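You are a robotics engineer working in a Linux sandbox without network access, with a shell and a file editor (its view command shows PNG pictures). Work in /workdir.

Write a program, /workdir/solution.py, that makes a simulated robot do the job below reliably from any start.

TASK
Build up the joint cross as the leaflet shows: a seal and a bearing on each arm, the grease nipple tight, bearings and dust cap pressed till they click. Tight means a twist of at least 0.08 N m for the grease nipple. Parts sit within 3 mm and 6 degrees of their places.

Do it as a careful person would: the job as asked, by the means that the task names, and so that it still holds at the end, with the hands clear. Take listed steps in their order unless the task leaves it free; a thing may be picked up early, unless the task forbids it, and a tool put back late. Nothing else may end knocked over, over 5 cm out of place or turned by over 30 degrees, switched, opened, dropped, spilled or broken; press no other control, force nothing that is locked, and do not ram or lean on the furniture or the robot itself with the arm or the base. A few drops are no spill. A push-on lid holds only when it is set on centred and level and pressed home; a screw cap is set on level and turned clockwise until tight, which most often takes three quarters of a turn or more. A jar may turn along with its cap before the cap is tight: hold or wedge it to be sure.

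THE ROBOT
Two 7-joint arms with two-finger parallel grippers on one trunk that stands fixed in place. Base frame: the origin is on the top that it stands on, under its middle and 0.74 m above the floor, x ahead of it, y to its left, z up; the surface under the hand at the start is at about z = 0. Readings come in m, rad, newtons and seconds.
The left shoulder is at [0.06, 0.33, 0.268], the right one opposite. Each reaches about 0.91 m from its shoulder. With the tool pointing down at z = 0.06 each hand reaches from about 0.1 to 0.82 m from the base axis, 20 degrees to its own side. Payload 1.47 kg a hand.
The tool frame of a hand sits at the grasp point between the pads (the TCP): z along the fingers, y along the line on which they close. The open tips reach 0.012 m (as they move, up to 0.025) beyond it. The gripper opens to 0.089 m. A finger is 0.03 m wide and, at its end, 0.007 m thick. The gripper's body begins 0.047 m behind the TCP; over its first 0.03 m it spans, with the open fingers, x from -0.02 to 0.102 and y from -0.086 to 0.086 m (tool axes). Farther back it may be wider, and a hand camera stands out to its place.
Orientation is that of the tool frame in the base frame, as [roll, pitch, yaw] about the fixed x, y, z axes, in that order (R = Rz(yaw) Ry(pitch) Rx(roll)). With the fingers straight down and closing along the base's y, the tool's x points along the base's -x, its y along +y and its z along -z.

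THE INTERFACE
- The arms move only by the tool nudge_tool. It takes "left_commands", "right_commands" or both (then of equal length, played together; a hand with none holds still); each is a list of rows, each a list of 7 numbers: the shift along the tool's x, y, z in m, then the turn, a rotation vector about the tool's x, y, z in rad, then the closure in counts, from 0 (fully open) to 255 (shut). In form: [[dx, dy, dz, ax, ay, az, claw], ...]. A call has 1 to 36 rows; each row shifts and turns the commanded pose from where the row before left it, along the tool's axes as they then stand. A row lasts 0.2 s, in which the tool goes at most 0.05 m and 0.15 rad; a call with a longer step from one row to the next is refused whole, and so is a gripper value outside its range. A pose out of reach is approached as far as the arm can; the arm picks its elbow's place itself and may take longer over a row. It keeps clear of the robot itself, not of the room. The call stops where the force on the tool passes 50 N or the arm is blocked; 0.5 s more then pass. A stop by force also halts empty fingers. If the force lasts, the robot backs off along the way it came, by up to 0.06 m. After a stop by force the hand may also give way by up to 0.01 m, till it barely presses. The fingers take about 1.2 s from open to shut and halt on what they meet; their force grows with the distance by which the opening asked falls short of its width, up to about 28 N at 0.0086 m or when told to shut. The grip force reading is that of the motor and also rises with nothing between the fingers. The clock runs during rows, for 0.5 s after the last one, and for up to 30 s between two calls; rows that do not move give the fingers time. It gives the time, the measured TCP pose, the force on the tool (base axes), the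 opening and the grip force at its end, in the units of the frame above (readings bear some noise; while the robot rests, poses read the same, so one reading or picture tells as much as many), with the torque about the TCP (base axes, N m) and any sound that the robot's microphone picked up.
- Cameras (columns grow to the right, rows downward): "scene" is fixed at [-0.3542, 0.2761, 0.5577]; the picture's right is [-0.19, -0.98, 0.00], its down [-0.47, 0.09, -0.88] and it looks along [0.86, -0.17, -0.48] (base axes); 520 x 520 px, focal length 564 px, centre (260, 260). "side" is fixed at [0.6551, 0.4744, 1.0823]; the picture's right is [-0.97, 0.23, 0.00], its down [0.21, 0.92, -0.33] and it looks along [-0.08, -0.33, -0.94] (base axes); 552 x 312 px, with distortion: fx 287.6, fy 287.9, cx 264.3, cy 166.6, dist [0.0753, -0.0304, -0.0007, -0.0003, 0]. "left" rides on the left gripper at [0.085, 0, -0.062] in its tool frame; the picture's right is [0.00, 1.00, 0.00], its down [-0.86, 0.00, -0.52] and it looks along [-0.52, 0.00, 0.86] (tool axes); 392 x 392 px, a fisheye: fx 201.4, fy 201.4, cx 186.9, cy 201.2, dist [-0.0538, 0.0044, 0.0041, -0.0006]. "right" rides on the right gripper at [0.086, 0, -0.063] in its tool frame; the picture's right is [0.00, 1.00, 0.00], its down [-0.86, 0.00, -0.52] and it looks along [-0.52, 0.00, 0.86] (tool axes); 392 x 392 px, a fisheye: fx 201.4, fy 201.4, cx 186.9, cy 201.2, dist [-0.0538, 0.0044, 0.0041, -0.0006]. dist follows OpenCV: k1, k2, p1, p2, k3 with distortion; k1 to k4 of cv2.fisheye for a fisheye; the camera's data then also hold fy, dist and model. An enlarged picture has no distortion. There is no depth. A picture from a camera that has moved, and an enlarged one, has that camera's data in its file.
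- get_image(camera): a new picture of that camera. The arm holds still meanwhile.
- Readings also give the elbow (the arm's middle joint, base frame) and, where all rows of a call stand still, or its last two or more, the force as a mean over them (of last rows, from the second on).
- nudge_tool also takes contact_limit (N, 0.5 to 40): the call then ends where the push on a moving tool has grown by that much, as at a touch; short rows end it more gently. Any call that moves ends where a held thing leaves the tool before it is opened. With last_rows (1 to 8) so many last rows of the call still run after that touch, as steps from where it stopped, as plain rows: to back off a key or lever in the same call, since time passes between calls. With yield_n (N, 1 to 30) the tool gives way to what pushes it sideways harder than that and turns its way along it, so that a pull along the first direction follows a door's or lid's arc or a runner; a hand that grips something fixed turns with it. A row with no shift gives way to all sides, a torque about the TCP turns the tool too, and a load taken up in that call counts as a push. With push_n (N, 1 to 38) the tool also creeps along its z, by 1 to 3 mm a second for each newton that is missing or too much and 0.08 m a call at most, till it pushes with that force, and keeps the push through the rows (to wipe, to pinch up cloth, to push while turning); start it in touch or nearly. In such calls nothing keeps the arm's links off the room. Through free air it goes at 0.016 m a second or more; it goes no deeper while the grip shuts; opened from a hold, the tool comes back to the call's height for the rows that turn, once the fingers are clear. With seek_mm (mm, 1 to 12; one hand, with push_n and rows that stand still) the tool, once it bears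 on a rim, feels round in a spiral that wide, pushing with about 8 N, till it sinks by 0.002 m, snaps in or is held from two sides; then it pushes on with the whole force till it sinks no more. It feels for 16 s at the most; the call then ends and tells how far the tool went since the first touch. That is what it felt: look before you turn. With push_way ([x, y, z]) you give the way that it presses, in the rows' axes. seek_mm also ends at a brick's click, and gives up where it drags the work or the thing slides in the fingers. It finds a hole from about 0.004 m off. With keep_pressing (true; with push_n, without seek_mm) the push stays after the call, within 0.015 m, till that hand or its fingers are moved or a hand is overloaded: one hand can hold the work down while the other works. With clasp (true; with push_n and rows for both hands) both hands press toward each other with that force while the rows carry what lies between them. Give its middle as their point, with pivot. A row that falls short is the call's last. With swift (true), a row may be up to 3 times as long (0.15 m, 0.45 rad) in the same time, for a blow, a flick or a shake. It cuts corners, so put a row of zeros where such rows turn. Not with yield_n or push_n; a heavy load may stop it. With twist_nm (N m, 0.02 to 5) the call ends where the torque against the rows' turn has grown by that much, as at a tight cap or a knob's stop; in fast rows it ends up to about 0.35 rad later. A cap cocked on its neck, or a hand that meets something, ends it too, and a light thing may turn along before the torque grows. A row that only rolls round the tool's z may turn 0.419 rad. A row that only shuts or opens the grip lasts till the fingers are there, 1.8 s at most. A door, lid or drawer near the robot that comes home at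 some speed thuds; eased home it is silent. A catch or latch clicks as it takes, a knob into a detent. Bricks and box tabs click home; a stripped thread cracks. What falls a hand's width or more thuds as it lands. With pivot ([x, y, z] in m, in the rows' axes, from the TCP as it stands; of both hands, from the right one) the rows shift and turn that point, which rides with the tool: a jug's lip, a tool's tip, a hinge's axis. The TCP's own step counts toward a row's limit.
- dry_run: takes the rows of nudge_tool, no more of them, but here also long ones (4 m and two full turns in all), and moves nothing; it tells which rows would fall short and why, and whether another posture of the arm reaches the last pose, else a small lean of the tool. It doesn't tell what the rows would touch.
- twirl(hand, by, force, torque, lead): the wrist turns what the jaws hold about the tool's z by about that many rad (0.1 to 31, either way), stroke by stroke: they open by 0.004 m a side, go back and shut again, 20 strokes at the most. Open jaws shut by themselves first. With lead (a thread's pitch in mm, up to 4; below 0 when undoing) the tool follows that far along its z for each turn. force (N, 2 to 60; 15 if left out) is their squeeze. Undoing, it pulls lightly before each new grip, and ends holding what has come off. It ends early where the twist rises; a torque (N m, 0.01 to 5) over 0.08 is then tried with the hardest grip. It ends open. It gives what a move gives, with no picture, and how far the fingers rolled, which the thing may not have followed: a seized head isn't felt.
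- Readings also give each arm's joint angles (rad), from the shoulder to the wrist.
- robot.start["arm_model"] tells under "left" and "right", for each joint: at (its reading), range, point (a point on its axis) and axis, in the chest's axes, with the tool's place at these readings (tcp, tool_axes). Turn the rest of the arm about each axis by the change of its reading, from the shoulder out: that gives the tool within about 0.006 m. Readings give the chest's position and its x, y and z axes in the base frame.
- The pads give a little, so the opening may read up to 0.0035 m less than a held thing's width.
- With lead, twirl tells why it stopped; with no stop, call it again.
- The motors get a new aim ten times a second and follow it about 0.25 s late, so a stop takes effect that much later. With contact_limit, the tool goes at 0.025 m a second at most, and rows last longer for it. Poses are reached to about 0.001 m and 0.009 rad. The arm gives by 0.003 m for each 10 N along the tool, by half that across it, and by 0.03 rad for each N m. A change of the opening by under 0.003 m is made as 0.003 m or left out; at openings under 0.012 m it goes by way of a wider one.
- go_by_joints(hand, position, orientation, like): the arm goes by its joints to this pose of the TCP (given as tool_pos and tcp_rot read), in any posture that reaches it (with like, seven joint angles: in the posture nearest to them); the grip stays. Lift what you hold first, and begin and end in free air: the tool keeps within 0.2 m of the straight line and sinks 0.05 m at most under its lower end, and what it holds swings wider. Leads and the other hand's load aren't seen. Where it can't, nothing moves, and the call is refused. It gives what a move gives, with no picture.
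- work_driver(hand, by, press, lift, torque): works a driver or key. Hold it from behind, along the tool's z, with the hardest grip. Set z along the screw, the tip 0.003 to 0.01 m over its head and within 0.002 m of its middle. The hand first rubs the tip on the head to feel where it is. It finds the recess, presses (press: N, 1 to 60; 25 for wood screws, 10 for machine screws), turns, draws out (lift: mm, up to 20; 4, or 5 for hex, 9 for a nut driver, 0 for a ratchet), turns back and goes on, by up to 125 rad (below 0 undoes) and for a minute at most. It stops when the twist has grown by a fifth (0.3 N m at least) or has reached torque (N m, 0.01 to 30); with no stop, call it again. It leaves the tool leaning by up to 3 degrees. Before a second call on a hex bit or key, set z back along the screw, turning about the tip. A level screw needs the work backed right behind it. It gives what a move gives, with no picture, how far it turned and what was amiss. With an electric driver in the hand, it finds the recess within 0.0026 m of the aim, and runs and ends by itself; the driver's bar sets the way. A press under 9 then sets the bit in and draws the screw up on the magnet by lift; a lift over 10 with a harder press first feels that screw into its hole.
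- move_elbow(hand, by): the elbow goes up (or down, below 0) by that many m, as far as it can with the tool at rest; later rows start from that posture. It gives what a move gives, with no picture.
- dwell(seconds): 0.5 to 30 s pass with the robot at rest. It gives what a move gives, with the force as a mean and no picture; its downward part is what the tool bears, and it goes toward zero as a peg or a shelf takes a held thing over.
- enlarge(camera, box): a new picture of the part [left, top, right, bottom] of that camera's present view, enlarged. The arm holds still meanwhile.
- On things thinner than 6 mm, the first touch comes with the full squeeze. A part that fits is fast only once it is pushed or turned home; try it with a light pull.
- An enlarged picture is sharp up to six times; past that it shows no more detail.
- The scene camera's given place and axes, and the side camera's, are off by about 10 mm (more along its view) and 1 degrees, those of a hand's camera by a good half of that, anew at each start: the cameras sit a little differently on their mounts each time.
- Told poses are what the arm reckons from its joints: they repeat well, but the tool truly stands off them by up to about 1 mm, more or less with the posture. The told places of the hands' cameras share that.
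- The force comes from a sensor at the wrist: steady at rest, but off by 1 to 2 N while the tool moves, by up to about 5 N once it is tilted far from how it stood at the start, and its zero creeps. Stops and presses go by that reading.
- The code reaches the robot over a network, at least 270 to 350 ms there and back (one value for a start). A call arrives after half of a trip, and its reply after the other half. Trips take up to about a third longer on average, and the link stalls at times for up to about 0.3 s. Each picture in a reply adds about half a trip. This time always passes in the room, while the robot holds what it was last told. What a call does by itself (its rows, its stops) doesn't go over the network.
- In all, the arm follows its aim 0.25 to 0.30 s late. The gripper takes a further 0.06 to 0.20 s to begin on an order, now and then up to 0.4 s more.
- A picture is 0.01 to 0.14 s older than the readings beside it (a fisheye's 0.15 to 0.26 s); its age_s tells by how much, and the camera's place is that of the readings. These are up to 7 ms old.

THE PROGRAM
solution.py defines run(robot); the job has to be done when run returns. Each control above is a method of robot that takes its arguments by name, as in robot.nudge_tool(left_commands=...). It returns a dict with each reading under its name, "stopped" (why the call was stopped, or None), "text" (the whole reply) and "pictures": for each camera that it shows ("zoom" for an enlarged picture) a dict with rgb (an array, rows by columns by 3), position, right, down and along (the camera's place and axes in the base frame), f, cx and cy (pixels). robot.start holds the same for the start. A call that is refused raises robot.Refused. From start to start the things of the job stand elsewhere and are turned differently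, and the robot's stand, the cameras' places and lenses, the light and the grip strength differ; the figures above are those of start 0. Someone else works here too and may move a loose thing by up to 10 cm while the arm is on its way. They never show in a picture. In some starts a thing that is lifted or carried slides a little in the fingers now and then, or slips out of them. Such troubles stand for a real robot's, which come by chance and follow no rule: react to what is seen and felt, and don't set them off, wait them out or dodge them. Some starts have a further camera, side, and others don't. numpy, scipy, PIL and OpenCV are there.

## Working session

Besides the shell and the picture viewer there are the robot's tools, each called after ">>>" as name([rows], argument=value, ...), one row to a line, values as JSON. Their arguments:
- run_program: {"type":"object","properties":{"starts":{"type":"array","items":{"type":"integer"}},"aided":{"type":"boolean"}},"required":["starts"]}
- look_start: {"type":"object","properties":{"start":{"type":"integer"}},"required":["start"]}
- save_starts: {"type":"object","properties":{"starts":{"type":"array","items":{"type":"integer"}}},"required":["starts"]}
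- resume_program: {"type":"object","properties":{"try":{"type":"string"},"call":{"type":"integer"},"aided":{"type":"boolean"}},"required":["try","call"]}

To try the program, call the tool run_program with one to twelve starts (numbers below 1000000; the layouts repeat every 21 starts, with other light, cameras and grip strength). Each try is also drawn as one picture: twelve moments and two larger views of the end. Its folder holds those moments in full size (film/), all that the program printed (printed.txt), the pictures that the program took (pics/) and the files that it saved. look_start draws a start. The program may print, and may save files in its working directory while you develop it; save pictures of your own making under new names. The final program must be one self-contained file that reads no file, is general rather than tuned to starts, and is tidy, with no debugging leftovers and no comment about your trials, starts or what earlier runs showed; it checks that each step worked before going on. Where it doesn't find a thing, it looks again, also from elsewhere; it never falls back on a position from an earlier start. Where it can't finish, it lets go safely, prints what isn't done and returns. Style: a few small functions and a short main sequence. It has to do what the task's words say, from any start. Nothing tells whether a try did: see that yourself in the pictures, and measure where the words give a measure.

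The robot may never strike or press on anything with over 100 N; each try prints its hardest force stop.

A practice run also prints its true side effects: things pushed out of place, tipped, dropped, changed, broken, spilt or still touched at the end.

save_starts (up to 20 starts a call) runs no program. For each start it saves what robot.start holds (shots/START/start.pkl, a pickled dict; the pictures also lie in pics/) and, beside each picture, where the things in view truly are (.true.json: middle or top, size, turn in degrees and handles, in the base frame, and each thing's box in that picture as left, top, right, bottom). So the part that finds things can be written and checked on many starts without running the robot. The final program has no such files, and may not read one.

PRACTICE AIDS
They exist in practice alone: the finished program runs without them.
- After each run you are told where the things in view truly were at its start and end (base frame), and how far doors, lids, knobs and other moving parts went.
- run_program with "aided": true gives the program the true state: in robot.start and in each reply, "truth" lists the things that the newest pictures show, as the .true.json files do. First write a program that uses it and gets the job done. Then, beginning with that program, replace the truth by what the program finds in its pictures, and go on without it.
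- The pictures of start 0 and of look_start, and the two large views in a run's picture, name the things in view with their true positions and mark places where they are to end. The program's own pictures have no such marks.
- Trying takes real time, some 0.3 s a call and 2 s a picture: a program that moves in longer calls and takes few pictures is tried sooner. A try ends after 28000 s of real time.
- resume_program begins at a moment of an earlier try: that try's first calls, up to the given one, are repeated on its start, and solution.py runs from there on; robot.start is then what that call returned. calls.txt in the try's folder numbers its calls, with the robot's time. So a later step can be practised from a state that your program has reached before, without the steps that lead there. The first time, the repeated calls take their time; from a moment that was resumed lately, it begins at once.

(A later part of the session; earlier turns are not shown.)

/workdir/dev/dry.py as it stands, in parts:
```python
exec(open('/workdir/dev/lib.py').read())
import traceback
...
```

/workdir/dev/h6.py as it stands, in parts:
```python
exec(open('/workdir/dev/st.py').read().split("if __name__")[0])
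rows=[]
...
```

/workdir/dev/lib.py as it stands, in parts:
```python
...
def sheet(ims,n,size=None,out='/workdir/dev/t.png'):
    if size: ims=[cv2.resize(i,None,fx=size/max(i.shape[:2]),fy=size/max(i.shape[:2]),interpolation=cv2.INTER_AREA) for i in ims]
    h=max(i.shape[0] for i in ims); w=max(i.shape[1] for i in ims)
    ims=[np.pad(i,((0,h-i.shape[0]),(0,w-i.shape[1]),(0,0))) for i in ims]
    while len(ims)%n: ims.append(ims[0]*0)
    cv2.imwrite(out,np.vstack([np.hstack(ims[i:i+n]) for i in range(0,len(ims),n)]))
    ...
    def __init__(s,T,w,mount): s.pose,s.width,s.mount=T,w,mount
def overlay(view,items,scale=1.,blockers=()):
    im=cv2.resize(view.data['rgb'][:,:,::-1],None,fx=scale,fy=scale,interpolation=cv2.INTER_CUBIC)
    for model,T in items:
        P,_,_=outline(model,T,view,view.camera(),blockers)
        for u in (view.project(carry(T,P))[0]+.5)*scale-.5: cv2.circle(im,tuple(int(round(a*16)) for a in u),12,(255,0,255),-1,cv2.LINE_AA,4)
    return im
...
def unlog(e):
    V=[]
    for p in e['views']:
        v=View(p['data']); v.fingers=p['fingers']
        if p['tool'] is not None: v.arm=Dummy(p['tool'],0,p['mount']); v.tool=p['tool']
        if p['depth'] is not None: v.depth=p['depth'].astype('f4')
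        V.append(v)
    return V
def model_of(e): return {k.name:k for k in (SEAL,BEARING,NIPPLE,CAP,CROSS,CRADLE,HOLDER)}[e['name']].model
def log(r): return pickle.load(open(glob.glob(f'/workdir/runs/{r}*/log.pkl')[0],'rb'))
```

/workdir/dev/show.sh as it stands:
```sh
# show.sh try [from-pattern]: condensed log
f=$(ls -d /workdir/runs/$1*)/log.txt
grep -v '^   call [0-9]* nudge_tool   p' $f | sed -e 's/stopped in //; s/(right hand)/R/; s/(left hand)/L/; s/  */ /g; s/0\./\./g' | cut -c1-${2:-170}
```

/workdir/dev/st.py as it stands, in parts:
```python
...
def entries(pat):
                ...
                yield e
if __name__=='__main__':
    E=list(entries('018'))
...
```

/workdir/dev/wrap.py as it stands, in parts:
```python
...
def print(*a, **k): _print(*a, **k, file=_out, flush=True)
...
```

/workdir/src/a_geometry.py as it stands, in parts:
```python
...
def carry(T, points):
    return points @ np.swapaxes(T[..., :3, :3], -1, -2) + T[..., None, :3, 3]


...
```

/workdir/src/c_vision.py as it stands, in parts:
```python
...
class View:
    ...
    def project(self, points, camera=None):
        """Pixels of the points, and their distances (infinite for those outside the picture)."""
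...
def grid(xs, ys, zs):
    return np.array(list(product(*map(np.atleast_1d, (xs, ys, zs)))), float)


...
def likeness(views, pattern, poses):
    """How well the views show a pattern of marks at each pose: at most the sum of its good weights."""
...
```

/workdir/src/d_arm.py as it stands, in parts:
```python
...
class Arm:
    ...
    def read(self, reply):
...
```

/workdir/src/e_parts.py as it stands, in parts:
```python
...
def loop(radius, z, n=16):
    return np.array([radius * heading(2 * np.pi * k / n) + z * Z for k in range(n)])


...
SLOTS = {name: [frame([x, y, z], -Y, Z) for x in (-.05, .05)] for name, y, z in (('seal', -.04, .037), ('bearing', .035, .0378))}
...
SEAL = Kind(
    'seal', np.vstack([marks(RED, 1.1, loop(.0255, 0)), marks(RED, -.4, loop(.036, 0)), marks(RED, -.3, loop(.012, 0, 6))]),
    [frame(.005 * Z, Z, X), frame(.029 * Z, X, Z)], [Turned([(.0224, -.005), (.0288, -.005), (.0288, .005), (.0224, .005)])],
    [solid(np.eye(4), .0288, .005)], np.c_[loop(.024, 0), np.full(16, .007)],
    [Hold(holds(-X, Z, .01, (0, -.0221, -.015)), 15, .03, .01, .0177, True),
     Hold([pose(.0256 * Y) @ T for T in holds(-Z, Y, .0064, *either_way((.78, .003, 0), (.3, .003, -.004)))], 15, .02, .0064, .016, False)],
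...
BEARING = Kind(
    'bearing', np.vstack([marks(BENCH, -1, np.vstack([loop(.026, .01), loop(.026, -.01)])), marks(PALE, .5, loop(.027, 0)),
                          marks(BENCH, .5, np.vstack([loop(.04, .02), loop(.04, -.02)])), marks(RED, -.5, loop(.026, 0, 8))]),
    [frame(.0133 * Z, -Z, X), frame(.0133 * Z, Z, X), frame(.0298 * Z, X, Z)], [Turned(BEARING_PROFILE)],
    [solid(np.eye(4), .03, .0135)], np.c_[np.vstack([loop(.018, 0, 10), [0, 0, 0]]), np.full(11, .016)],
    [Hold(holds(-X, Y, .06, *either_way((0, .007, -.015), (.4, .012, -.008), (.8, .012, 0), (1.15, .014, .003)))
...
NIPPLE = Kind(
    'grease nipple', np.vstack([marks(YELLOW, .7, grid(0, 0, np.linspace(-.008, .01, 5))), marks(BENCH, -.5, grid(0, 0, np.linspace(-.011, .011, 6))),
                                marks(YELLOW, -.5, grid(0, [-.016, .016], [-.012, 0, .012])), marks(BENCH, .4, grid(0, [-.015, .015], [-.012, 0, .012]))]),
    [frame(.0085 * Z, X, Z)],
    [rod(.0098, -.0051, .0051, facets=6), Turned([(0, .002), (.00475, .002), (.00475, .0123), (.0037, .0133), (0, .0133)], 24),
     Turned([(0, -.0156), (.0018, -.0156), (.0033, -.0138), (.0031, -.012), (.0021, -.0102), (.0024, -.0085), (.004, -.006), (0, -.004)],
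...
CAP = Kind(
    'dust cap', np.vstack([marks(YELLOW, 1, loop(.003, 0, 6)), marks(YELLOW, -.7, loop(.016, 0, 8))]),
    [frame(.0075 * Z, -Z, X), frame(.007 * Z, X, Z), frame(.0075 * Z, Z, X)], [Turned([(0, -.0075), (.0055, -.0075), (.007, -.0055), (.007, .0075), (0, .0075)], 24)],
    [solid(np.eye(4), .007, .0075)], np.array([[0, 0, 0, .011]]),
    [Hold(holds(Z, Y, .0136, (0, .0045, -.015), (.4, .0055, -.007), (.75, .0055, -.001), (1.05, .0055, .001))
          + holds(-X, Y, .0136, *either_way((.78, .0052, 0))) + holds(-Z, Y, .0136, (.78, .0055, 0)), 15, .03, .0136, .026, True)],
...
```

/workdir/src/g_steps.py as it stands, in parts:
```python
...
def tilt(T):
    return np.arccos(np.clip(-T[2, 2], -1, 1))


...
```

```bash
cd /workdir && export OMP_NUM_THREADS=1; grep -n "^   #.*\(inspect\|sight\|short\).*seal\|^\[.*take\|^[a-zA-Z]" runs/020_start44/log.txt | awk -F: '$1>140' | sed -e 's/  */ /g; s/0\./\./g; s/moved.*truth/truth/' | cut -c1-120 | head -40; tail -12 runs/020_start44/log.txt; for s in 46 48; do echo == $s; grep  "^   #.*\(inspect\|sight\|short\).*seal\|^\[.*take\|^[a-zA-Z]" runs/020_start$s/log.txt | awk '/DROP/{f=1} f' | sed -e 's/  */ /g; s/0\./\./g; s/moved.*truth/truth/' | cut -c1-120 | head -24; done
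```

```text
141: #53 inspect seal found .41 at [.4383 .0565 .0212] truth-fit [ .7 .5 -4.2]
153:the seal is nowhere to be seen
159: #54 short_of_seat seal found .26 at [.2345 .0799 .0779] truth-fit [-15.5 16.1 3.1]
160:the seal is no longer on the cross
170: #57 inspect seal found .41 at [.439 .0578 .0178] truth-fit [ . -.8 -.8]
174: #58 inspect seal found .32 at [.2197 .1047 .0267] truth-fit [-.7 -8.7 54.3]
181: #61 inspect seal found .72 at [.4357 .0559 .0139] truth-fit [3.3 1.1 3.1]
186: #64 sight seal found .47 at [.4383 .052 .0139] truth-fit [.7 5. 3.1]
187:[358 t682] take right seal hold 1 tilt 36
198: #70 sight seal found .33 at [.4337 .0797 .037 ] truth-fit [ 6.3 -25.7 -19. ]
205: #73 inspect seal found .74 at [.4402 .0556 .0161] truth-fit [-.2 -1.6 1.9]
210: #76 sight seal found .58 at [.4393 .0539 .0161] truth-fit [.7 .1 1.9]
211:[389 t746] take right seal hold 1 tilt 41
222: #82 sight seal found .29 at [.4327 .0824 .037 ] truth-fit [ 11.3 -26.4 -19. ]
229: #85 inspect seal found .67 at [.4453 .0589 .0134] truth-fit [-1.3 -2.9 4.6]
234: #88 sight seal found .59 at [.4441 .0555 .0134] truth-fit [-.1 .5 4.6]
235:[423 t812] take right seal hold 1 tilt 39
246: #94 sight seal found .46 at [.4312 .083 .037 ] truth-fit [ 9.8 -28. -2. ]
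247:[445 t858] take right seal hold 0 tilt 15
249:the fingers missed the seal
259: #97 inspect seal found .80 at [.4377 .0553 .0138] truth-fit [ 3.3 -.3 3.2]
264: #100 sight seal found .77 at [.4412 .053 .0138] truth-fit [-.2 2. 3.2]
265:[465 t897] take right seal hold 1 tilt 9
271: #102 sight seal found .66 at [.3401 .2835 .005 ] truth-fit [-.1 .5 . ]
272:[484 t936] take right seal hold 1 tilt 44
283: #108 sight seal found .29 at [.5276 .1164 .037 ] truth-fit [ 7.4 -24.4 -2. ]
290: #111 inspect seal found .62 at [.5332 .0904 .0144] truth-fit [1.8 1.6 2.6]
299: #115 sight seal found .54 at [.5343 .0908 .0144] truth-fit [.7 1.2 2.6]
300:[541 t1055] take left seal hold 1 tilt 38
312: #121 sight seal found .43 at [.5265 .1186 .037 ] truth-fit [ 13.5 -26.6 -19. ]
313:[566 t1103] take left seal hold 0 tilt 0
315:the fingers missed the seal
322: #124 sight seal found .58 at [.4383 .084 .037 ] truth-fit [101.7 8. -19. ]
323:[577 t1122] take left seal hold 0 tilt 0
325:the fingers missed the seal
332: #127 sight seal found .48 at [.5311 .1202 .037 ] truth-fit [ 8.9 -28.2 -19. ]
333:[588 t1142] take left seal hold 0 tilt 30
335:the fingers missed the seal
342: #130 sight seal found .42 at [.4352 .0807 .037 ] truth-fit [104.8 11.3 -19. ]
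343:[599 t1165] take left seal hold 0 tilt 0
  File "solution.py", line 1463, in g
    print('[%d t%.0f] %s %s' % (_N[0], _T[0], name, fmt(*a))); return f(*a)
                                                                      ~^^^^
  File "solution.py", line 1334, in recover
    return arm.part and set_down(job, arm, blind)
                        ~~~~~~~~^^^^^^^^^^^^^^^^^
  File "solution.py", line 1463, in g
    print('[%d t%.0f] %s %s' % (_N[0], _T[0], name, fmt(*a))); return f(*a)
                                                    ~~~^^^^
TypeError: <lambda>() takes 2 positional arguments but 3 were given

END calls 655 t 1279.6 cpu 149
== 46
DROP seal arrival [.56 .02 .12]
the seal is not in the fingers as it should be
 #8 sight seal found .91 at [ .3675 -.1551 .037 ] truth-fit [-.5 .1 . ]
[57 t109] take right seal hold 0 tilt 0
 #11 short_of_seat seal found .51 at [.5795 .0056 .0783] truth-fit [-.5 .4 1.7]
the seal is not home
 #14 sight seal found .89 at [ .2056 -.1593 .037 ] truth-fit [-.6 .3 . ]
[103 t184] take right seal hold 0 tilt 15
 #17 short_of_seat seal found .81 at [ .5947 -.0803 .0779] truth-fit [-.7 -.7 -.9]
 #20 sight seal found .84 at [ .1072 -.1672 .037 ] truth-fit [-2.2 -.8 . ]
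[148 t257] take right seal hold 0 tilt 30
 #23 short_of_seat seal found .76 at [ .667 -.0813 .0778] truth-fit [-1. .3 -.8]
 #24 inspect seal found .54 at [.5648 .0188 .0099] truth-fit [-2.8 -.8 5.1]
 #25 inspect seal found .56 at [.5624 .0255 .0376] truth-fit [ -.4 -7.5 -22.6]
 #27 sight seal found .43 at [.5622 .0193 .0376] truth-fit [ -1.2 -1.3 -22.6]
 #28 sight seal found .57 at [.5635 .0174 .0376] truth-fit [ -2.5 .6 -22.6]
[244 t431] take left seal hold 0 tilt 28
the fingers missed the seal
 #29 short_of_seat seal found .48 at [.5799 .0054 .0783] truth-fit [-.9 .6 1.7]
the seal is not home
 #30 short_of_seat seal found .45 at [.58 .0052 .0784] truth-fit [-1. .8 1.6]
the seal is not home
 #31 sight seal found .54 at [.5638 .02 .0376] truth-fit [ -2.8 -1. -22.6]
[291 t511] take left seal hold 0 tilt 29
== 48
DROP seal arrival [ .42 -.17 .12]
the seal is not in the fingers as it should be
 #10 sight seal found 1.00 at [ .1687 -.1142 .037 ] truth-fit [.3 .2 . ]
[54 t106] take right seal hold 0 tilt 0
 #13 short_of_seat seal found .78 at [ .4661 -.2652 .0779] truth-fit [-1.1 .2 .1]
 #16 sight seal found .90 at [.1183 .0679 .037 ] truth-fit [-.3 .1 . ]
[104 t187] take right seal hold 0 tilt 0
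 #19 short_of_seat seal found .77 at [ .4145 -.2129 .0779] truth-fit [-.5 -1.1 .1]
 #22 sight seal found .99 at [.0699 .1553 .037 ] truth-fit [ .1 -.3 . ]
[151 t265] take right seal hold 0 tilt 0
 #25 short_of_seat seal found .75 at [ .3629 -.265 .0779] truth-fit [ .1 -. .1]
 #26 inspect seal found .79 at [ .4149 -.1948 .0161] truth-fit [-.9 -.2 .9]
 #27 inspect seal found .72 at [ .4172 -.1953 .0144] truth-fit [-3.2 .3 2.6]
 #28 inspect seal found .81 at [ .415 -.1946 .0161] truth-fit [-1. -.4 .9]
 #29 inspect seal found .67 at [ .417 -.1951 .0145] truth-fit [-3. .1 2.5]
 #30 inspect seal found .80 at [ .4148 -.1944 .0164] truth-fit [-.8 -.6 .6]
 #31 inspect seal found .70 at [ .4172 -.1951 .0144] truth-fit [-3.2 .1 2.6]
the seal could not be taken up
 #32 inspect seal found .78 at [ .415 -.1946 .0162] truth-fit [-1. -.4 .8]
 #33 inspect seal found .73 at [ .4168 -.195 .0147] truth-fit [-2.8 . 2.3]
 #34 inspect seal found .79 at [ .4148 -.1948 .0161] truth-fit [-.8 -.2 .9]
 #35 inspect seal found .69 at [ .4175 -.1957 .0144] truth-fit [-3.5 .7 2.6]
 #36 inspect seal found .67 at [ .4126 -.1969 .0108] truth-fit [1.4 1.9 6.2]
the seal could not be taken up
```

```bash
cd /workdir && for f in runs/01[789]*/log.txt; do grep -B3 -A1 "left the to" $f | grep -v "spot\|track\|sight" | sed "s/^/$(basename $(dirname $f)) /; s/  */ /g" | cut -c1-190; done; grep -h -A2 "left the tool" runs/018_start21/calls.txt | cut -c1-300 | head; ls runs/018_start21; head -c 600 runs/018_start21/calls.txt
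```

```text
018_start21 [61 t126] take left seal hold 0 tilt 0
018_start21 call 65 nudge_tool p [ 0.6272 -0.0192 0.0852] F [0.0, -0.1, -0.1] w 0.0297
018_start21 [67 t140] put_on w 0.0099
018_start21 call 68 go_by_joints stopped (left hand): the held thing left the {'stopped (left hand)': 'the held thing left the tool; the commanded pose is now the measured one'} p [ 0.5216 -
018_start21 posture off 68 [ 0.96 -0.09 0. 2.27 0. 0.96 0.18] [0.682, 0.48, 0.021, 1.513, 0.002, 1.138, 0.644]
018_start23 [143 t316] take right seal hold 0 tilt 45
018_start23 call 145 nudge_tool p [0.7964 0.0456 0.0701] F [0.3, 0.7, -0.8] w 0.0295
018_start23 [147 t327] put_on w 0.0099
018_start23 call 150 go_by_joints stopped (right hand): the held thing left the {'heard': 'thud, thud', 'stopped (right hand)': 'the held thing left the tool; the commanded pose is now the m
018_start23 the right arm was stopped on its way
018_start26 [33 t65] take left seal hold 0 tilt 0
018_start26 call 37 nudge_tool p [0.5198 0.2305 0.0842] F [-0.2, -0.1, 0.0] w 0.0304
018_start26 [39 t80] put_on w 0.0100
018_start26 call 43 nudge_tool row 7 (left hand): the held thing left the to p [0.3032 0.1109 0.1571] F [0.0, -0.3, 0.1] w 0.0
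018_start26 the seal did not get to its place
018_start26 --
018_start26 call 116 nudge_tool row 6 (left hand): changed by as much as was p [0.3136 0.1015 0.1249] F [0.1, 0.4, 0.4] w 0.01
018_start26 #21 measure_held seal found 1.00 at [0.3023 0.1113 0.0787] moved [-0. 0. -0.] turn [-0.001 -0.006 0.002] truth-fit [-0.3 -1.3 -2.7]
018_start26 #22 put_on cross found 0.73 at [0.3696 0.0449 0. ] moved [-0.2 -0.1 0. ] turn [0. 0. 0.] 
018_start26 call 119 nudge_tool row 3 (left hand): the held thing left the to p [0.31 0.1042 0.1248] F [-0.4, -0.1, -0.1] w 0.0
018_start26 call 121 nudge_tool p [0.3255 0.0905 0.1254] F [-0.2, -0.1, 0.1] w 0.0
018_start31 [57 t114] take right seal hold 0 tilt 0
018_start31 call 61 nudge_tool p [ 0.4794 -0.1165 0.084 ] F [0.2, -0.3, 0.3] w 0.0297
018_start31 [63 t128] put_on w 0.0101
018_start31 call 64 go_by_joints stopped (right hand): the held thing left the {'heard': 'thud', 'stopped (right hand)': 'the held thing left the tool; the commanded pose is now the measured
018_start31 the right arm was stopped on its way
019_start26 [418 t749] take left grease nipple hold 2 tilt 14
019_start26 call 422 nudge_tool p [ 0.1383 -0.1372 0.0306] F [-0.1, -0.2, -0.2] w 0.04
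019_start26 call 424 nudge_tool row 9 (left hand): the held thing left the to p [ 0.1378 -0.1371 0.1006] F [-0.1, -0.2, -0.3] w 0.0
019_start26 [424 t764] set_down w 0.0000
calls.txt
film
film.png
log.pkl
log.txt
pics
printed.txt
solution.py
1 8.5 s go_by_joints
2 10.4 s go_by_joints
3 11.7 s go_by_joints
4 13.9 s go_by_joints
5 15.5 s go_by_joints
6 16.9 s dwell
7 17.2 s get_image
8 18.7 s go_by_joints
9 20.2 s dwell
10 20.5 s enlarge
11 23.9 s go_by_joints
12 25.3 s dwell
13 25.6 s enlarge
14 29.9 s go_by_joints
15 31.3 s dwell
16 31.6 s enlarge
17 33.7 s go_by_joints
18 35.2 s dwell
19 35.5 s enlarge
20 38.6 s go_by_joints
21 40.0 s dwell
22 40.3 s enlarge
23 45.5 s go_by_joints
24 46.9 s dwell
25 47.2 s get_image
26 53.4 s go_by_joints
27 54.8 s dwell
28 55.1 s get_image
29 59.3 s go_by_joints
30 60.7 s dwell
31 61.0 s get_ima
```

```bash
cd /workdir && export OMP_NUM_THREADS=1; sh dev/show.sh 020_start46 150 | awk '/DROP/{f=1} f' | grep -v 'spot \|cradle' | head -14; python3 - <<'E'
exec(open('/workdir/dev/lib.py').read())
ims=[]
for r,ii in (('020_start46',(9,11)),('020_start44',(21,23)),('020_start48',(26,27))):
    L=log(r)
    for i in ii:
        e=L[i]; v=unlog(e)[0]; im=overlay(v,[(model_of(e),e['R'])],400/max(v.size),e['blockers']); cv2.putText(im,'%s %d %.2f'%(r,i,e['found']),(4,16),0,.55,(0,255,255),1); ims.append(im)
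sheet(ims[0::2]+ims[1::2],3)
E
```

```text
DROP seal arrival [.56 .02 .12]
 #5 measure_held seal found .71 at [.5731 .0288 .0715] moved [11.7 .9 6.3] turn [.016 .014 .013] truth-fit [ -9.1 -7.8 -3.5]
the seal is not in the fingers as it should be
[50 t98] recover !!!!
[52 t103] mount ==== seal
 #8 sight seal found .91 at [ .3675 -.1551 .037 ] moved [-.3 .2 . ] turn [ . . -.003] truth-fit [-.5 .1 . ]
[57 t109] take right seal hold 0 tilt 0
[61 t120] put_on w .0101
 #9 measure_held seal found .96 at [.5646 .021 .0818] moved [-.3 -.1 .3] turn [-.005 -.007 -.001] truth-fit [-.6 -. .2]
 #10 put_on cross found .74 at [ .6304 -.0449 . ] moved [ .1 -.1 . ] turn [ . . -.] 
[82 t152] push_home 
 #11 short_of_seat seal found .51 at [.5795 .0056 .0783] moved [ .3 . -2.6] turn [-.001 -.001 . ] truth-fit [-.5 .4 1.7]
the seal is not home
[96 t172] recover !!!!
```

View /workdir/dev/t.png

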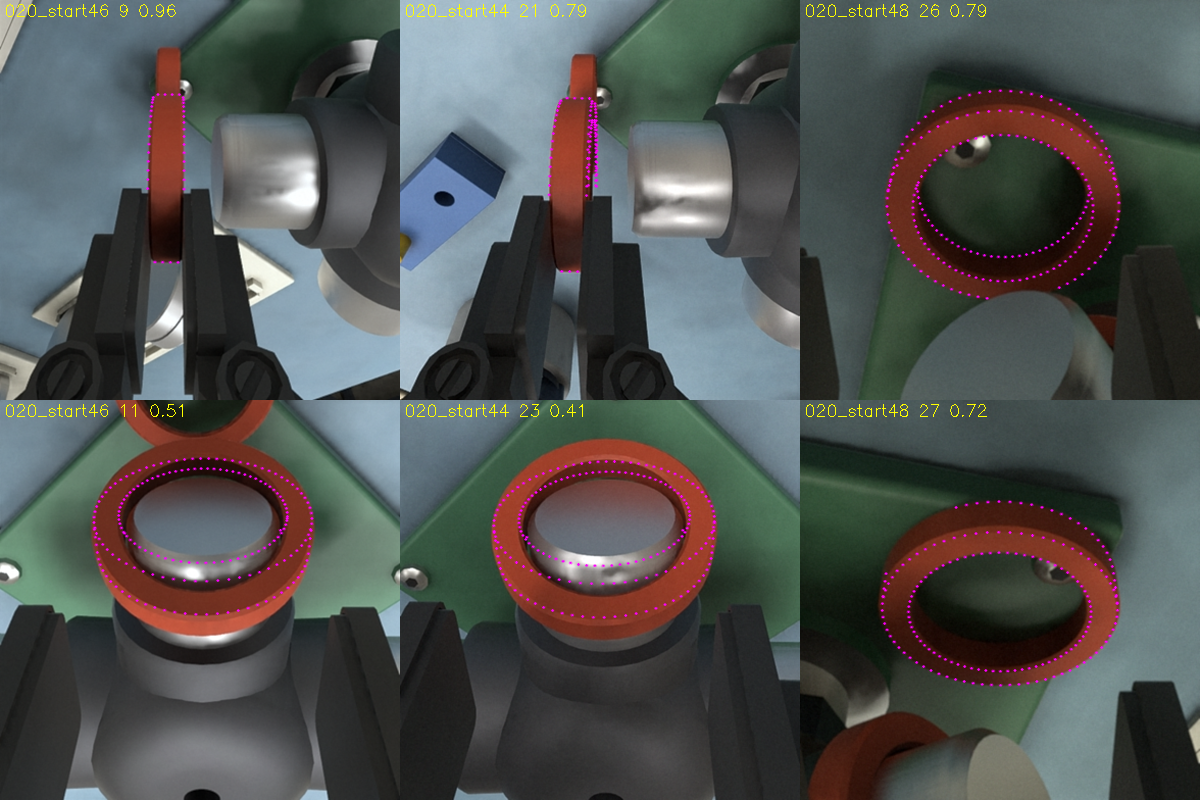

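```bash
cd /workdir && export OMP_NUM_THREADS=1; sed -n '187,198p;211,222p;272,283p' runs/020_start44/log.txt | grep -v spot | sed -e 's/  */ /g; s/0\./\./g' | cut -c1-150; python3 - <<'E'
exec(open('/workdir/dev/lib.py').read())
L=log('020_start44'); ims=[]
idx=[i for i,e in enumerate(L) if e['name']=='seal' and 64<=i<=108]
print(idx)
for i in (67,70,79,82,105,108):
    e=L[i]; v=unlog(e)[0]; im=overlay(v,[(model_of(e),e['R'])],400/max(v.size),e['blockers']); cv2.putText(im,'%d %.2f'%(i,e['found']),(4,16),0,.55,(0,255,255),1); ims.append(im)
sheet(ims[0::2]+ims[1::2],3)
E
```

```text
[358 t682] take right seal hold 1 tilt 36
 call 360 nudge_tool p [.4602 .0647 .0402] F [-.3, -.6, .7] w .02
[362 t694] set_down w .0096
 #65 <genexpr> cradle found .57 at [.4911 .0622 . ] moved [ .1 -.7 . ] turn [. . .001] 
 #66 <genexpr> cradle found .57 at [.4911 .0622 . ] moved [ .1 -.7 . ] turn [. . .001] 
 #67 measure_held seal found .80 at [.4279 .0837 .0681] moved [-1.2 .7 -1.8] turn [ .012 .094 -.014] truth-fit [-.9 1.3 .9]
 call 370 nudge_tool row 14 (right hand): changed by as much as wa p [.3993 .0938 .0516] F [-.4, -.8, 1.7] w .0096
 #68 <genexpr> cradle found .64 at [.4915 .0625 . ] moved [.4 .3 . ] turn [ . . -.002] 
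 #69 <genexpr> cradle found .64 at [.4915 .0625 . ] moved [.4 .3 . ] turn [ . . -.002] 
 #70 sight seal found .33 at [.4337 .0797 .037 ] moved [ 3.2 -2.2 . ] turn [. . .027] truth-fit [ 6.3 -25.7 -19. ]
[389 t746] take right seal hold 1 tilt 41
 call 393 nudge_tool p [.4154 .0591 .0427] F [-.3, -.4, .9] w .0195
[395 t762] set_down w .0096
 #77 <genexpr> cradle found .67 at [.4906 .0633 . ] moved [-.6 .9 . ] turn [. . .] 
 #78 <genexpr> cradle found .67 at [.4906 .0633 . ] moved [-.6 .9 . ] turn [. . .] 
 #79 measure_held seal found .88 at [.4297 .0833 .0678] moved [ .4 .4 -2. ] turn [-.002 -.076 -.002] truth-fit [.3 1.7 1.2]
 call 403 nudge_tool row 14 (right hand): changed by as much as wa p [.4387 .11 .063 ] F [.1, -.4, 1.0] w .0096
 #80 <genexpr> cradle found .64 at [.4915 .0623 . ] moved [ .9 -1.1 . ] turn [ . . -.002] 
 #81 <genexpr> cradle found .64 at [.4915 .0623 . ] moved [ .9 -1.1 . ] turn [ . . -.002] 
 #82 sight seal found .29 at [.4327 .0824 .037 ] moved [2.2 1. . ] turn [. . .034] truth-fit [ 11.3 -26.4 -19. ]
[484 t936] take right seal hold 1 tilt 44
 call 488 nudge_tool p [.3592 .3018 .0299] F [.9, .3, .0] w .0195
[490 t951] set_down w .0088
 #103 <genexpr> cradle found .69 at [.4914 .0628 . ] moved [.1 1. . ] turn [. . .005] 
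 #104 <genexpr> cradle found .69 at [.4914 .0628 . ] moved [.1 1. . ] turn [. . .005] 
 #105 measure_held seal found .85 at [.5234 .1166 .0677] moved [-1. .5 . ] turn [-.003 -.063 -.003] truth-fit [.6 1.4 .3]
 call 499 nudge_tool row 14 (right hand): changed by as much as wa p [.5313 .1495 .0626] F [.1, -.4, 1.1] w .0088
 #106 <genexpr> cradle found .58 at [.492 .0621 . ] moved [ .6 -.7 . ] turn [. . .005] 
 #107 <genexpr> cradle found .58 at [.492 .0621 . ] moved [ .6 -.7 . ] turn [. . .005] 
 #108 sight seal found .29 at [.5276 .1164 .037 ] moved [ 3.9 -1.3 . ] turn [. . .017] truth-fit [ 7.4 -24.4 -2. ]
[64, 67, 70, 73, 76, 79, 82, 85, 88, 91, 94, 97, 100, 101, 102, 105, 108]
```

View /workdir/dev/t.png

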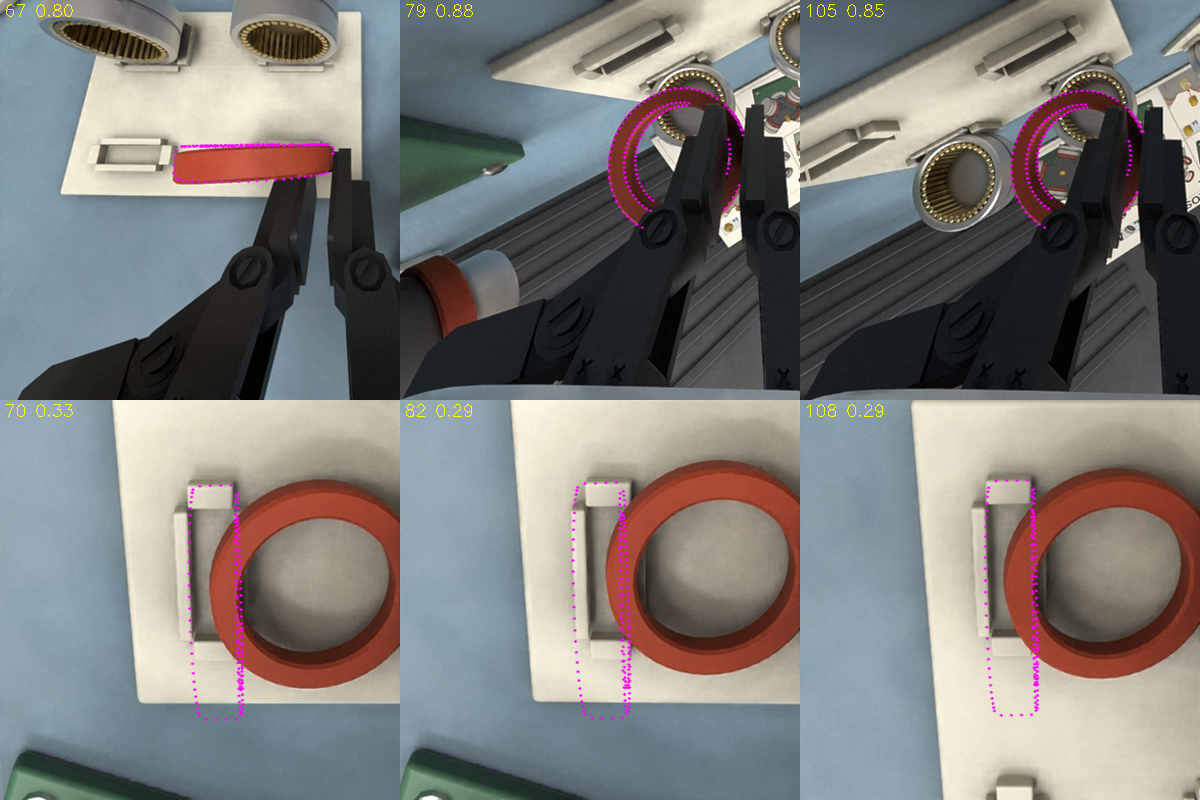

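```bash
cd /workdir && export OMP_NUM_THREADS=1; python3 - <<'E'
exec(open('/workdir/dev/st.py').read().split("if __name__")[0])
import collections
for pat in ('017','018','019'):
    R=collections.defaultdict(list)
    for e in entries(pat):
        if e['fn']=='measure_held' and e['n']==0:
            d=(e['truth']-e['T'][:3,3])@e['axes'][:3,:3]*1000
            R[e['run']].append(e['name'][0]+('%.0f'%norm(d) if norm(d)<3.5 else str(d.round().astype(int).tolist()).replace(' ','')))
    for k,v in R.items(): print(k,' '.join(v))
E
sed -n '66,69p' runs/018_start21/calls.txt; sed -n '146,151p' runs/018_start23/calls.txt;  sed -n '62,65p' runs/018_start31/calls.txt; grep -h "left the" runs/018_start{21,23,31}/log.txt | cut -c 200-330;  grep -h "posture off" runs/018_start{21,23,31}/log.txt
```

```text
017_start0 s2 s1 s1 s1 s3 s1 b2 b2 b1 b3
017_start12 s1 s1 s1 s0 b1 b1 b2 b1 g1 d0
017_start6 s1 s1 s1 s2 s2 s1 b2 b1 b1 b2 g1 g[4,0,0] d1
018_start21 s0 s[-3,0,5] s3 s3 s2
018_start23 g3 s1 s1 s1
018_start24 g1 s1 s1 s[-1,0,4] s3 s[-1,0,4] s[-3,-1,5] s3 s3 b2 b1 b1 b1
018_start25 s2 s1 s2 s[-4,-1,2] b2 b1 b2 b2
018_start26 s0 s[0,0,5] s3 s1 s[16,0,-2] s[14,0,-1] s0
018_start28 g1 s1 s1 s3 s1 b1 b1 b1 b2 g1 d2
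018_start29 g1 s2 s2 s1 s[-2,0,4] b1 b2 b2 b[7,1,5]
018_start30 g1 s1 s1 s1 s1 s1 s1 b1 b1 b1 b2 b1 g2 d1
018_start31 g1 s1 s1 s2
018_start32 g2 s2 s1 s2 s3 b2 b2 b3 b2 g[3,1,1]
018_start35 s0 s1 s2 s2 s1 s1 s1 s1 b1 b1 b1 b1 g1 d0
018_start36 s1 s2 s[-5,1,2] s[-2,0,3] s3 s2 s1 s0 b1 b1 b1 b1 b1 g1 g1 d1
019_start21 s1 s2 s3 s0 b1 b1 b1 b3 g1 g1 d1
019_start23 s1 s1 s[1,0,5] s2 b1 b0 b1 b1 g1 g1 d0
019_start26 s1 s1 s1 s1 b3 b1 b1 b[-1,0,4] g2 g1 g0 g2 g1 g0 g0 g1 g1 g1 g1 d1
019_start32 g1 s1 s2 s1 s[-3,0,4] b2 b1 b2 b[-2,0,3] g1 d2
66 137.3 s nudge_tool
67 140.0 s nudge_tool
68 141.8 s go_by_joints
69 143.2 s dwell
146 324.6 s nudge_tool
147 327.3 s nudge_tool
148 329.1 s go_by_joints
149 330.7 s go_by_joints
150 332.5 s go_by_joints
151 334.0 s dwell
62 125.7 s nudge_tool
63 128.4 s nudge_tool
64 130.7 s go_by_joints
65 132.1 s dwell
 [-2.0, -3.3, 2.7] w 0.0
.3419 0.0803 0.2744] F [0.6, 0.7, 0.1] w 0.0
.0486 0.2232] F [0.0, -0.6, 0.4] w 0.0
   posture off 68 [ 0.96 -0.09  0.    2.27  0.    0.96  0.18] [0.682, 0.48, 0.021, 1.513, 0.002, 1.138, 0.644]
   posture off 322 [ 1.61 -1.16 -0.18  1.3  -0.2   1.61 -2.66] [-0.269, -0.288, -0.785, 1.204, 1.745, 2.485, 2.834]
```

```bash
cd /workdir && export OMP_NUM_THREADS=1; python3 - <<'E'
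exec(open('/workdir/dev/st.py').read().split("if __name__")[0])
rows=[]
for pat in ('017','018','019','020'):
    last=None
    for e in entries(pat):
        if e['fn']=='sight': last=e
        if e['fn']=='measure_held' and e['n']==0 and last is not None and last['name']==e['name'] and e['name'] in('seal','bearing') and last['T'][2,3]>.03:
            d=(e['truth']-e['T'][:3,3])@e['axes'][:3,:3]*1000
            tool=last['views'][0]['tool']; s=(last['truth']-last['R'][:3,3])@tool[:3,:3]*1000
            if norm(d)<20: rows.append((e['run'],e['name'][0],np.degrees(tilt(tool)),d,s,-tool[2,:3]))
            last=None
for lo,hi in ((0,8),(8,22),(22,38),(38,70)):
    x=np.array([r[3]-r[4] for r in rows if lo<=r[2]<hi]); print(lo,len(x),'med',np.median(x,0).round(1),'p10',np.percentile(x,10,0).round(1),'p90',np.percentile(x,90,0).round(1))
for r in rows:
    if norm(r[3]-r[4])>2.8: print(r[0],r[1],'%.0f'%r[2],(r[3]-r[4]).round(1),'sight err',r[4].round(1),'g',r[5].round(1))
E
```

```text
0 102 med [-0.1 -0.2  0.4] p10 [-1.5 -1.  -0.5] p90 [1.1 1.2 1.3]
8 29 med [ 0.1 -0.2  0.4] p10 [-1.7 -1.1 -0.3] p90 [1.3 0.5 3.3]
22 20 med [ 0.5 -0.3  0.5] p10 [-0.7 -1.4 -0.8] p90 [2.2 0.8 2.9]
38 10 med [-0.4  0.3  0.7] p10 [-1.5 -0.4  0.2] p90 [0.5 1.  1.4]
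017_start0 s 0 [ 2.7 -1.9 -0.7] sight err [-2.4  1.  -0. ] g [-0.  0.  1.]
017_start0 b 37 [2.2 0.6 2.7] sight err [-1.  -0.2 -0.5] g [-0.3  0.5  0.8]
018_start21 s 15 [-2.2  0.3  5.1] sight err [-0.4 -0.3 -0.1] g [-0.3  0.   1. ]
018_start24 s 0 [-0.8 -0.7  3.7] sight err [-0.7  0.3 -0. ] g [-0.  0.  1.]
018_start24 s 0 [-1.7  0.5  3.9] sight err [ 0.5 -0.5 -0. ] g [ 0. -0.  1.]
018_start29 s 15 [-3.5 -1.1  4.7] sight err [ 1.7  1.3 -0.4] g [ 0.3 -0.   1. ]
018_start29 b 0 [-1.8  3.2  0.2] sight err [ 1.5 -1.5 -0.2] g [-0.  0.  1.]
018_start29 b 0 [ 5.6 -0.2  4.7] sight err [ 1.2  0.8 -0.2] g [0. 0. 1.]
018_start32 b 0 [-0.5  2.2  2.6] sight err [-0.3 -0.6 -0.2] g [-0. -0.  1.]
019_start21 s 15 [-1.1  0.2  3.1] sight err [-0.3  0.1 -0.1] g [-0.3 -0.   1. ]
019_start21 b 37 [-0.3  0.   2.9] sight err [-0.3 -0.7  0. ] g [-0.3  0.5  0.8]
019_start23 s 30 [2.7 0.3 4.3] sight err [-1.4 -0.2  0.8] g [0.5 0.  0.9]
019_start26 b 0 [0.9 0.3 3.6] sight err [-0.2  0.4 -0.2] g [-0. -0.  1.]
019_start26 b 37 [-0.6 -0.6  3.3] sight err [-0.4  1.   0.2] g [-0.3 -0.5  0.8]
019_start32 s 15 [-2.9  0.1  4.1] sight err [-0.4  0.1 -0.1] g [-0.3  0.   1. ]
019_start32 b 0 [-2.5  0.2  3.2] sight err [ 0.  -0.6 -0.2] g [0. 0. 1.]
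```

```bash
cd /workdir && export OMP_NUM_THREADS=1; python3 - <<'E'
exec(open('/workdir/dev/st.py').read().split("if __name__")[0])
import collections
K={k.name:k for k in (SEAL,BEARING,NIPPLE,CAP)}; G=collections.defaultdict(list)
for pat in ('019','020'):
    for e in entries(pat):
        if e['fn'] in ('sight','inspect'):
            err=norm(e['truth']-e['R'][:3,3]); v=unlog(e)
            G[e['name'],'ok' if err<.006 else 'BAD'].append((e['found'],likeness(v,K[e['name']].marks,e['R'])))
for k,v in sorted(G.items()):
    v=np.array(v); print(k,len(v),'found',np.percentile(v[:,0],[0,10,50,90,100]).round(2),'like',np.percentile(v[:,1],[0,10,50,90,100]).round(2))
E
grep  "^   #.*\(inspect\|sight\).*bearing\|spot bearing\|^\[.*take.*bearing\|^[a-zA-Z]" runs/020_start54/log.txt | awk '/DROP bear/{f=1} /DROP grease/{f=0} f' | sed -e 's/  */ /g; s/0\./\./g; s/moved.*truth/truth/' | cut -c1-100 | head -40
```

```text
('bearing', 'BAD') 36 found [0.22 0.26 0.37 0.47 0.53] like [-0.19  0.43  0.69  0.78  0.81]
('bearing', 'ok') 22 found [0.46 0.56 0.64 0.77 0.83] like [0.11 0.19 0.3  0.44 0.77]
('dust cap', 'BAD') 19 found [0.   0.09 0.34 0.52 0.66] like [-0.26 -0.25  0.    0.58  0.84]
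('dust cap', 'ok') 5 found [0.87 0.87 0.89 0.97 1.  ] like [0.98 0.98 0.98 0.98 0.98]
('grease nipple', 'BAD') 3 found [0.15 0.16 0.21 0.58 0.67] like [-0.45 -0.42 -0.34  0.09  0.2 ]
('grease nipple', 'ok') 34 found [0.71 0.76 0.85 0.93 0.96] like [0.71 0.88 1.07 1.07 1.07]
('seal', 'BAD') 31 found [0.28 0.31 0.48 0.62 0.75] like [-0.08  0.    0.16  1.07  1.07]
('seal', 'ok') 86 found [0.41 0.56 0.79 0.98 1.  ] like [0.31 0.54 1.04 1.07 1.07]
DROP bearing swing [ .34 -.23 .18]
the bearing is not in the fingers as it should be
 #43 sight bearing found .70 at [ .1875 -.0481 .0378] truth-fit [-.5 .1 .2]
[325 t601] take right bearing hold 0 tilt 0
 #49 sight bearing found .76 at [.1741 .1051 .0378] truth-fit [-.1 -.1 .2]
[355 t655] take right bearing hold 0 tilt 0
 #55 sight bearing found .78 at [.1906 .2034 .0378] truth-fit [.4 .6 .2]
[384 t712] take right bearing hold 0 tilt 0
 spot bearing .74 [ .134 -.196 .03 ] x [. . 1.] z [-.97 -.25 . ]
 spot bearing .60 [ .162 -.17 .013] x [ .37 -.93 . ] z [ . . -1.]
 spot bearing .60 [ .162 -.17 .013] x [ .37 -.93 . ] z [. . 1.]
 spot bearing .38 [ .16 -.166 .03 ] x [. . 1.] z [.98 .21 . ]
 #61 inspect bearing found .29 at [ .1381 -.1649 .0474] truth-fit [ 166.9 -115.1 3.6]
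 spot bearing .62 [ .211 -.063 .03 ] x [. . 1.] z [1. .01 . ]
 spot bearing .64 [ .181 -.037 .013] x [.8 .6 . ] z [ . . -1.]
 spot bearing .64 [ .181 -.037 .013] x [.8 .6 . ] z [. . 1.]
 spot bearing .64 [ .18 -.042 .03 ] x [. . 1.] z [ .98 -.18 . ]
 #64 inspect bearing found .46 at [ .1759 -.0348 .0221] truth-fit [ 129.1 -245.2 55.9]
 spot bearing .66 [ .229 -.153 .03 ] x [. . 1.] z [-.96 -.28 . ]
 spot bearing .67 [ .211 -.161 .013] x [.67 .75 . ] z [ . . -1.]
 spot bearing .67 [ .211 -.161 .013] x [-.9 -.44 . ] z [. . 1.]
 spot bearing .79 [ .204 -.177 .03 ] x [. . 1.] z [ .33 -.95 . ]
 #67 inspect bearing found .45 at [ .2016 -.1789 .0297] truth-fit [ 103.4 -101.1 48.3]
 spot bearing .68 [ .648 -.384 .03 ] x [. . 1.] z [-.05 1. . ]
 spot bearing .48 [ .683 -.364 .013] x [.93 .37 . ] z [ . . -1.]
 spot bearing .48 [ .683 -.364 .013] x [.93 .37 . ] z [. . 1.]
 spot bearing .57 [ .683 -.374 .03 ] x [. . 1.] z [ .15 -.99 . ]
 #68 inspect bearing found .32 at [ .6824 -.3835 .0283] truth-fit [-194.4 104.5 -14.3]
 spot bearing .70 [ .618 -.383 .03 ] x [. . 1.] z [-.01 1. . ]
 spot bearing .39 [ .622 -.369 .013] x [ .26 -.97 . ] z [ . . -1.]
 spot bearing .39 [ .622 -.369 .013] x [-.97 -.26 . ] z [. . 1.]
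 spot bearing .39 [ .603 -.381 .03 ] x [. . 1.] z [-1. .08 . ]
 #69 inspect bearing found .24 at [ .6014 -.3798 .0317] truth-fit [-113.4 10.8 -17.7]
 spot bearing .67 [ .185 -.175 .03 ] x [. . 1.] z [-.52 .86 . ]
 spot bearing .74 [ .219 -.162 .013] x [ .87 -.49 . ] z [ . . -1.]
 spot bearing .74 [ .219 -.162 .013] x [ .87 -.49 . ] z [. . 1.]
 spot bearing .80 [ .176 -.187 .03 ] x [. . 1.] z [ .37 -.93 . ]
 #72 inspect bearing found .46 at [ .1812 -.1856 .031 ] truth-fit [123.8 -94.4 47. ]
 spot bearing .50 [ .573 -.387 .03 ] x [. . 1.] z [-.56 .83 . ]
 spot bearing .62 [.21 .211 .03 ] x [. . 1.] z [.48 .88 . ]
```

```bash
cd /workdir && export OMP_NUM_THREADS=1; python3 - <<'E'
exec(open('/workdir/dev/lib.py').read())
def tint(v):
    r,g,b=np.moveaxis(np.log(v.light),-1,0); t=np.dstack([r-g,b-g,g]); bl=t[(b-r>.09)&(g-r>.05)&(b-g>-.03)&(g>4.3)]
    return t-(np.median(bl,0) if len(bl)>500 else [-.16,.1,4.9])
ims=[]
for r in ('019_start21','019_start23','019_start26','019_start32','020_start54','020_start48','018_start28','018_start30','018_start35'):
    L=[e for e in log(r) if e['name']=='cradle']
    if not L: continue
    e=L[0]; v=unlog(e)[0]; t=tint(v)
    def at(P):
        px,far=v.project(carry(e['R'],P)); px=px[np.isfinite(far)].round().astype(int); return t[px[:,1],px[:,0]]
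    p=at(np.vstack([grid(np.linspace(-.01,.01,3),np.linspace(-.06,.06,9),.008)])); b=at(np.vstack([carry(T,loop(.025,z,12)) for T in SLOTS['bearing'] for z in (-.008,0,.008)]))
    print(r,'plate',np.percentile(p,[15,50,85],0).T.round(2).tolist(),'brg',np.percentile(b,[15,50,85],0).T.round(2).tolist())
L=log('020_start54')
for i in (61,67,72):
    e=L[i]; ims.append(overlay(unlog(e)[0],[],1.))
e=[e for e in L if e['name']=='bearing' and abs(e['R'][2,3]-.0134)<.003 and e['found']>.55]
print([(x['found'].round(2),x['R'][:3,3].round(3),x['R'][2,2].round(2)) for x in e])
for x in e[:3]: ims.append(overlay(unlog(x)[0],[(BEARING.model,x['R'])],1.))
sheet(ims,3,330)
E
```

```text
019_start21 plate [[0.18, 0.18, 0.19], [-0.17, -0.17, -0.16], [-0.22, 0.29, 0.37]] brg [[0.16, 0.17, 0.2], [-0.2, -0.12, -0.1], [-0.83, -0.24, -0.14]]
019_start23 plate [[0.16, 0.16, 0.17], [-0.16, -0.16, -0.16], [0.11, 0.23, 0.34]] brg [[0.13, 0.16, 0.31], [-0.52, -0.12, -0.08], [-1.16, -0.39, -0.22]]
019_start26 plate [[0.17, 0.18, 0.19], [-0.18, -0.17, -0.16], [-0.3, 0.14, 0.21]] brg [[0.12, 0.16, 0.21], [-0.23, -0.11, -0.07], [-0.74, -0.23, 0.04]]
019_start32 plate [[0.18, 0.19, 0.2], [-0.19, -0.18, -0.16], [-0.38, 0.02, 0.08]] brg [[0.15, 0.17, 0.26], [-0.3, -0.1, -0.09], [-0.49, -0.31, 0.1]]
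020_start54 plate [[0.17, 0.18, 0.19], [-0.18, -0.17, -0.16], [-0.02, 0.1, 0.14]] brg [[0.15, 0.17, 0.25], [-0.34, -0.12, -0.08], [-0.58, -0.2, -0.13]]
020_start48 plate [[0.17, 0.18, 0.21], [-0.18, -0.17, -0.16], [-0.17, 0.15, 0.2]] brg [[0.13, 0.16, 0.2], [-0.2, -0.11, -0.08], [-1.25, -0.23, -0.11]]
018_start28 plate [[0.17, 0.17, 0.19], [-0.17, -0.17, -0.16], [-0.24, 0.09, 0.19]] brg [[0.13, 0.16, 0.19], [-0.16, -0.11, -0.08], [-1.39, -0.29, -0.08]]
018_start30 plate [[0.18, 0.18, 0.19], [-0.17, -0.17, -0.16], [-0.13, 0.21, 0.31]] brg [[0.14, 0.17, 0.2], [-0.19, -0.12, -0.09], [-0.72, -0.23, 0.11]]
018_start35 plate [[0.17, 0.17, 0.18], [-0.18, -0.16, -0.15], [-0.04, 0.22, 0.28]] brg [[0.13, 0.16, 0.27], [-0.42, -0.11, -0.08], [-0.85, -0.25, 0.28]]
[(np.float64(0.74), array([ 0.488, -0.28 ,  0.014]), np.float64(-1.0)), (np.float64(0.55), array([ 0.488, -0.279,  0.013]), np.float64(-1.0))]
```

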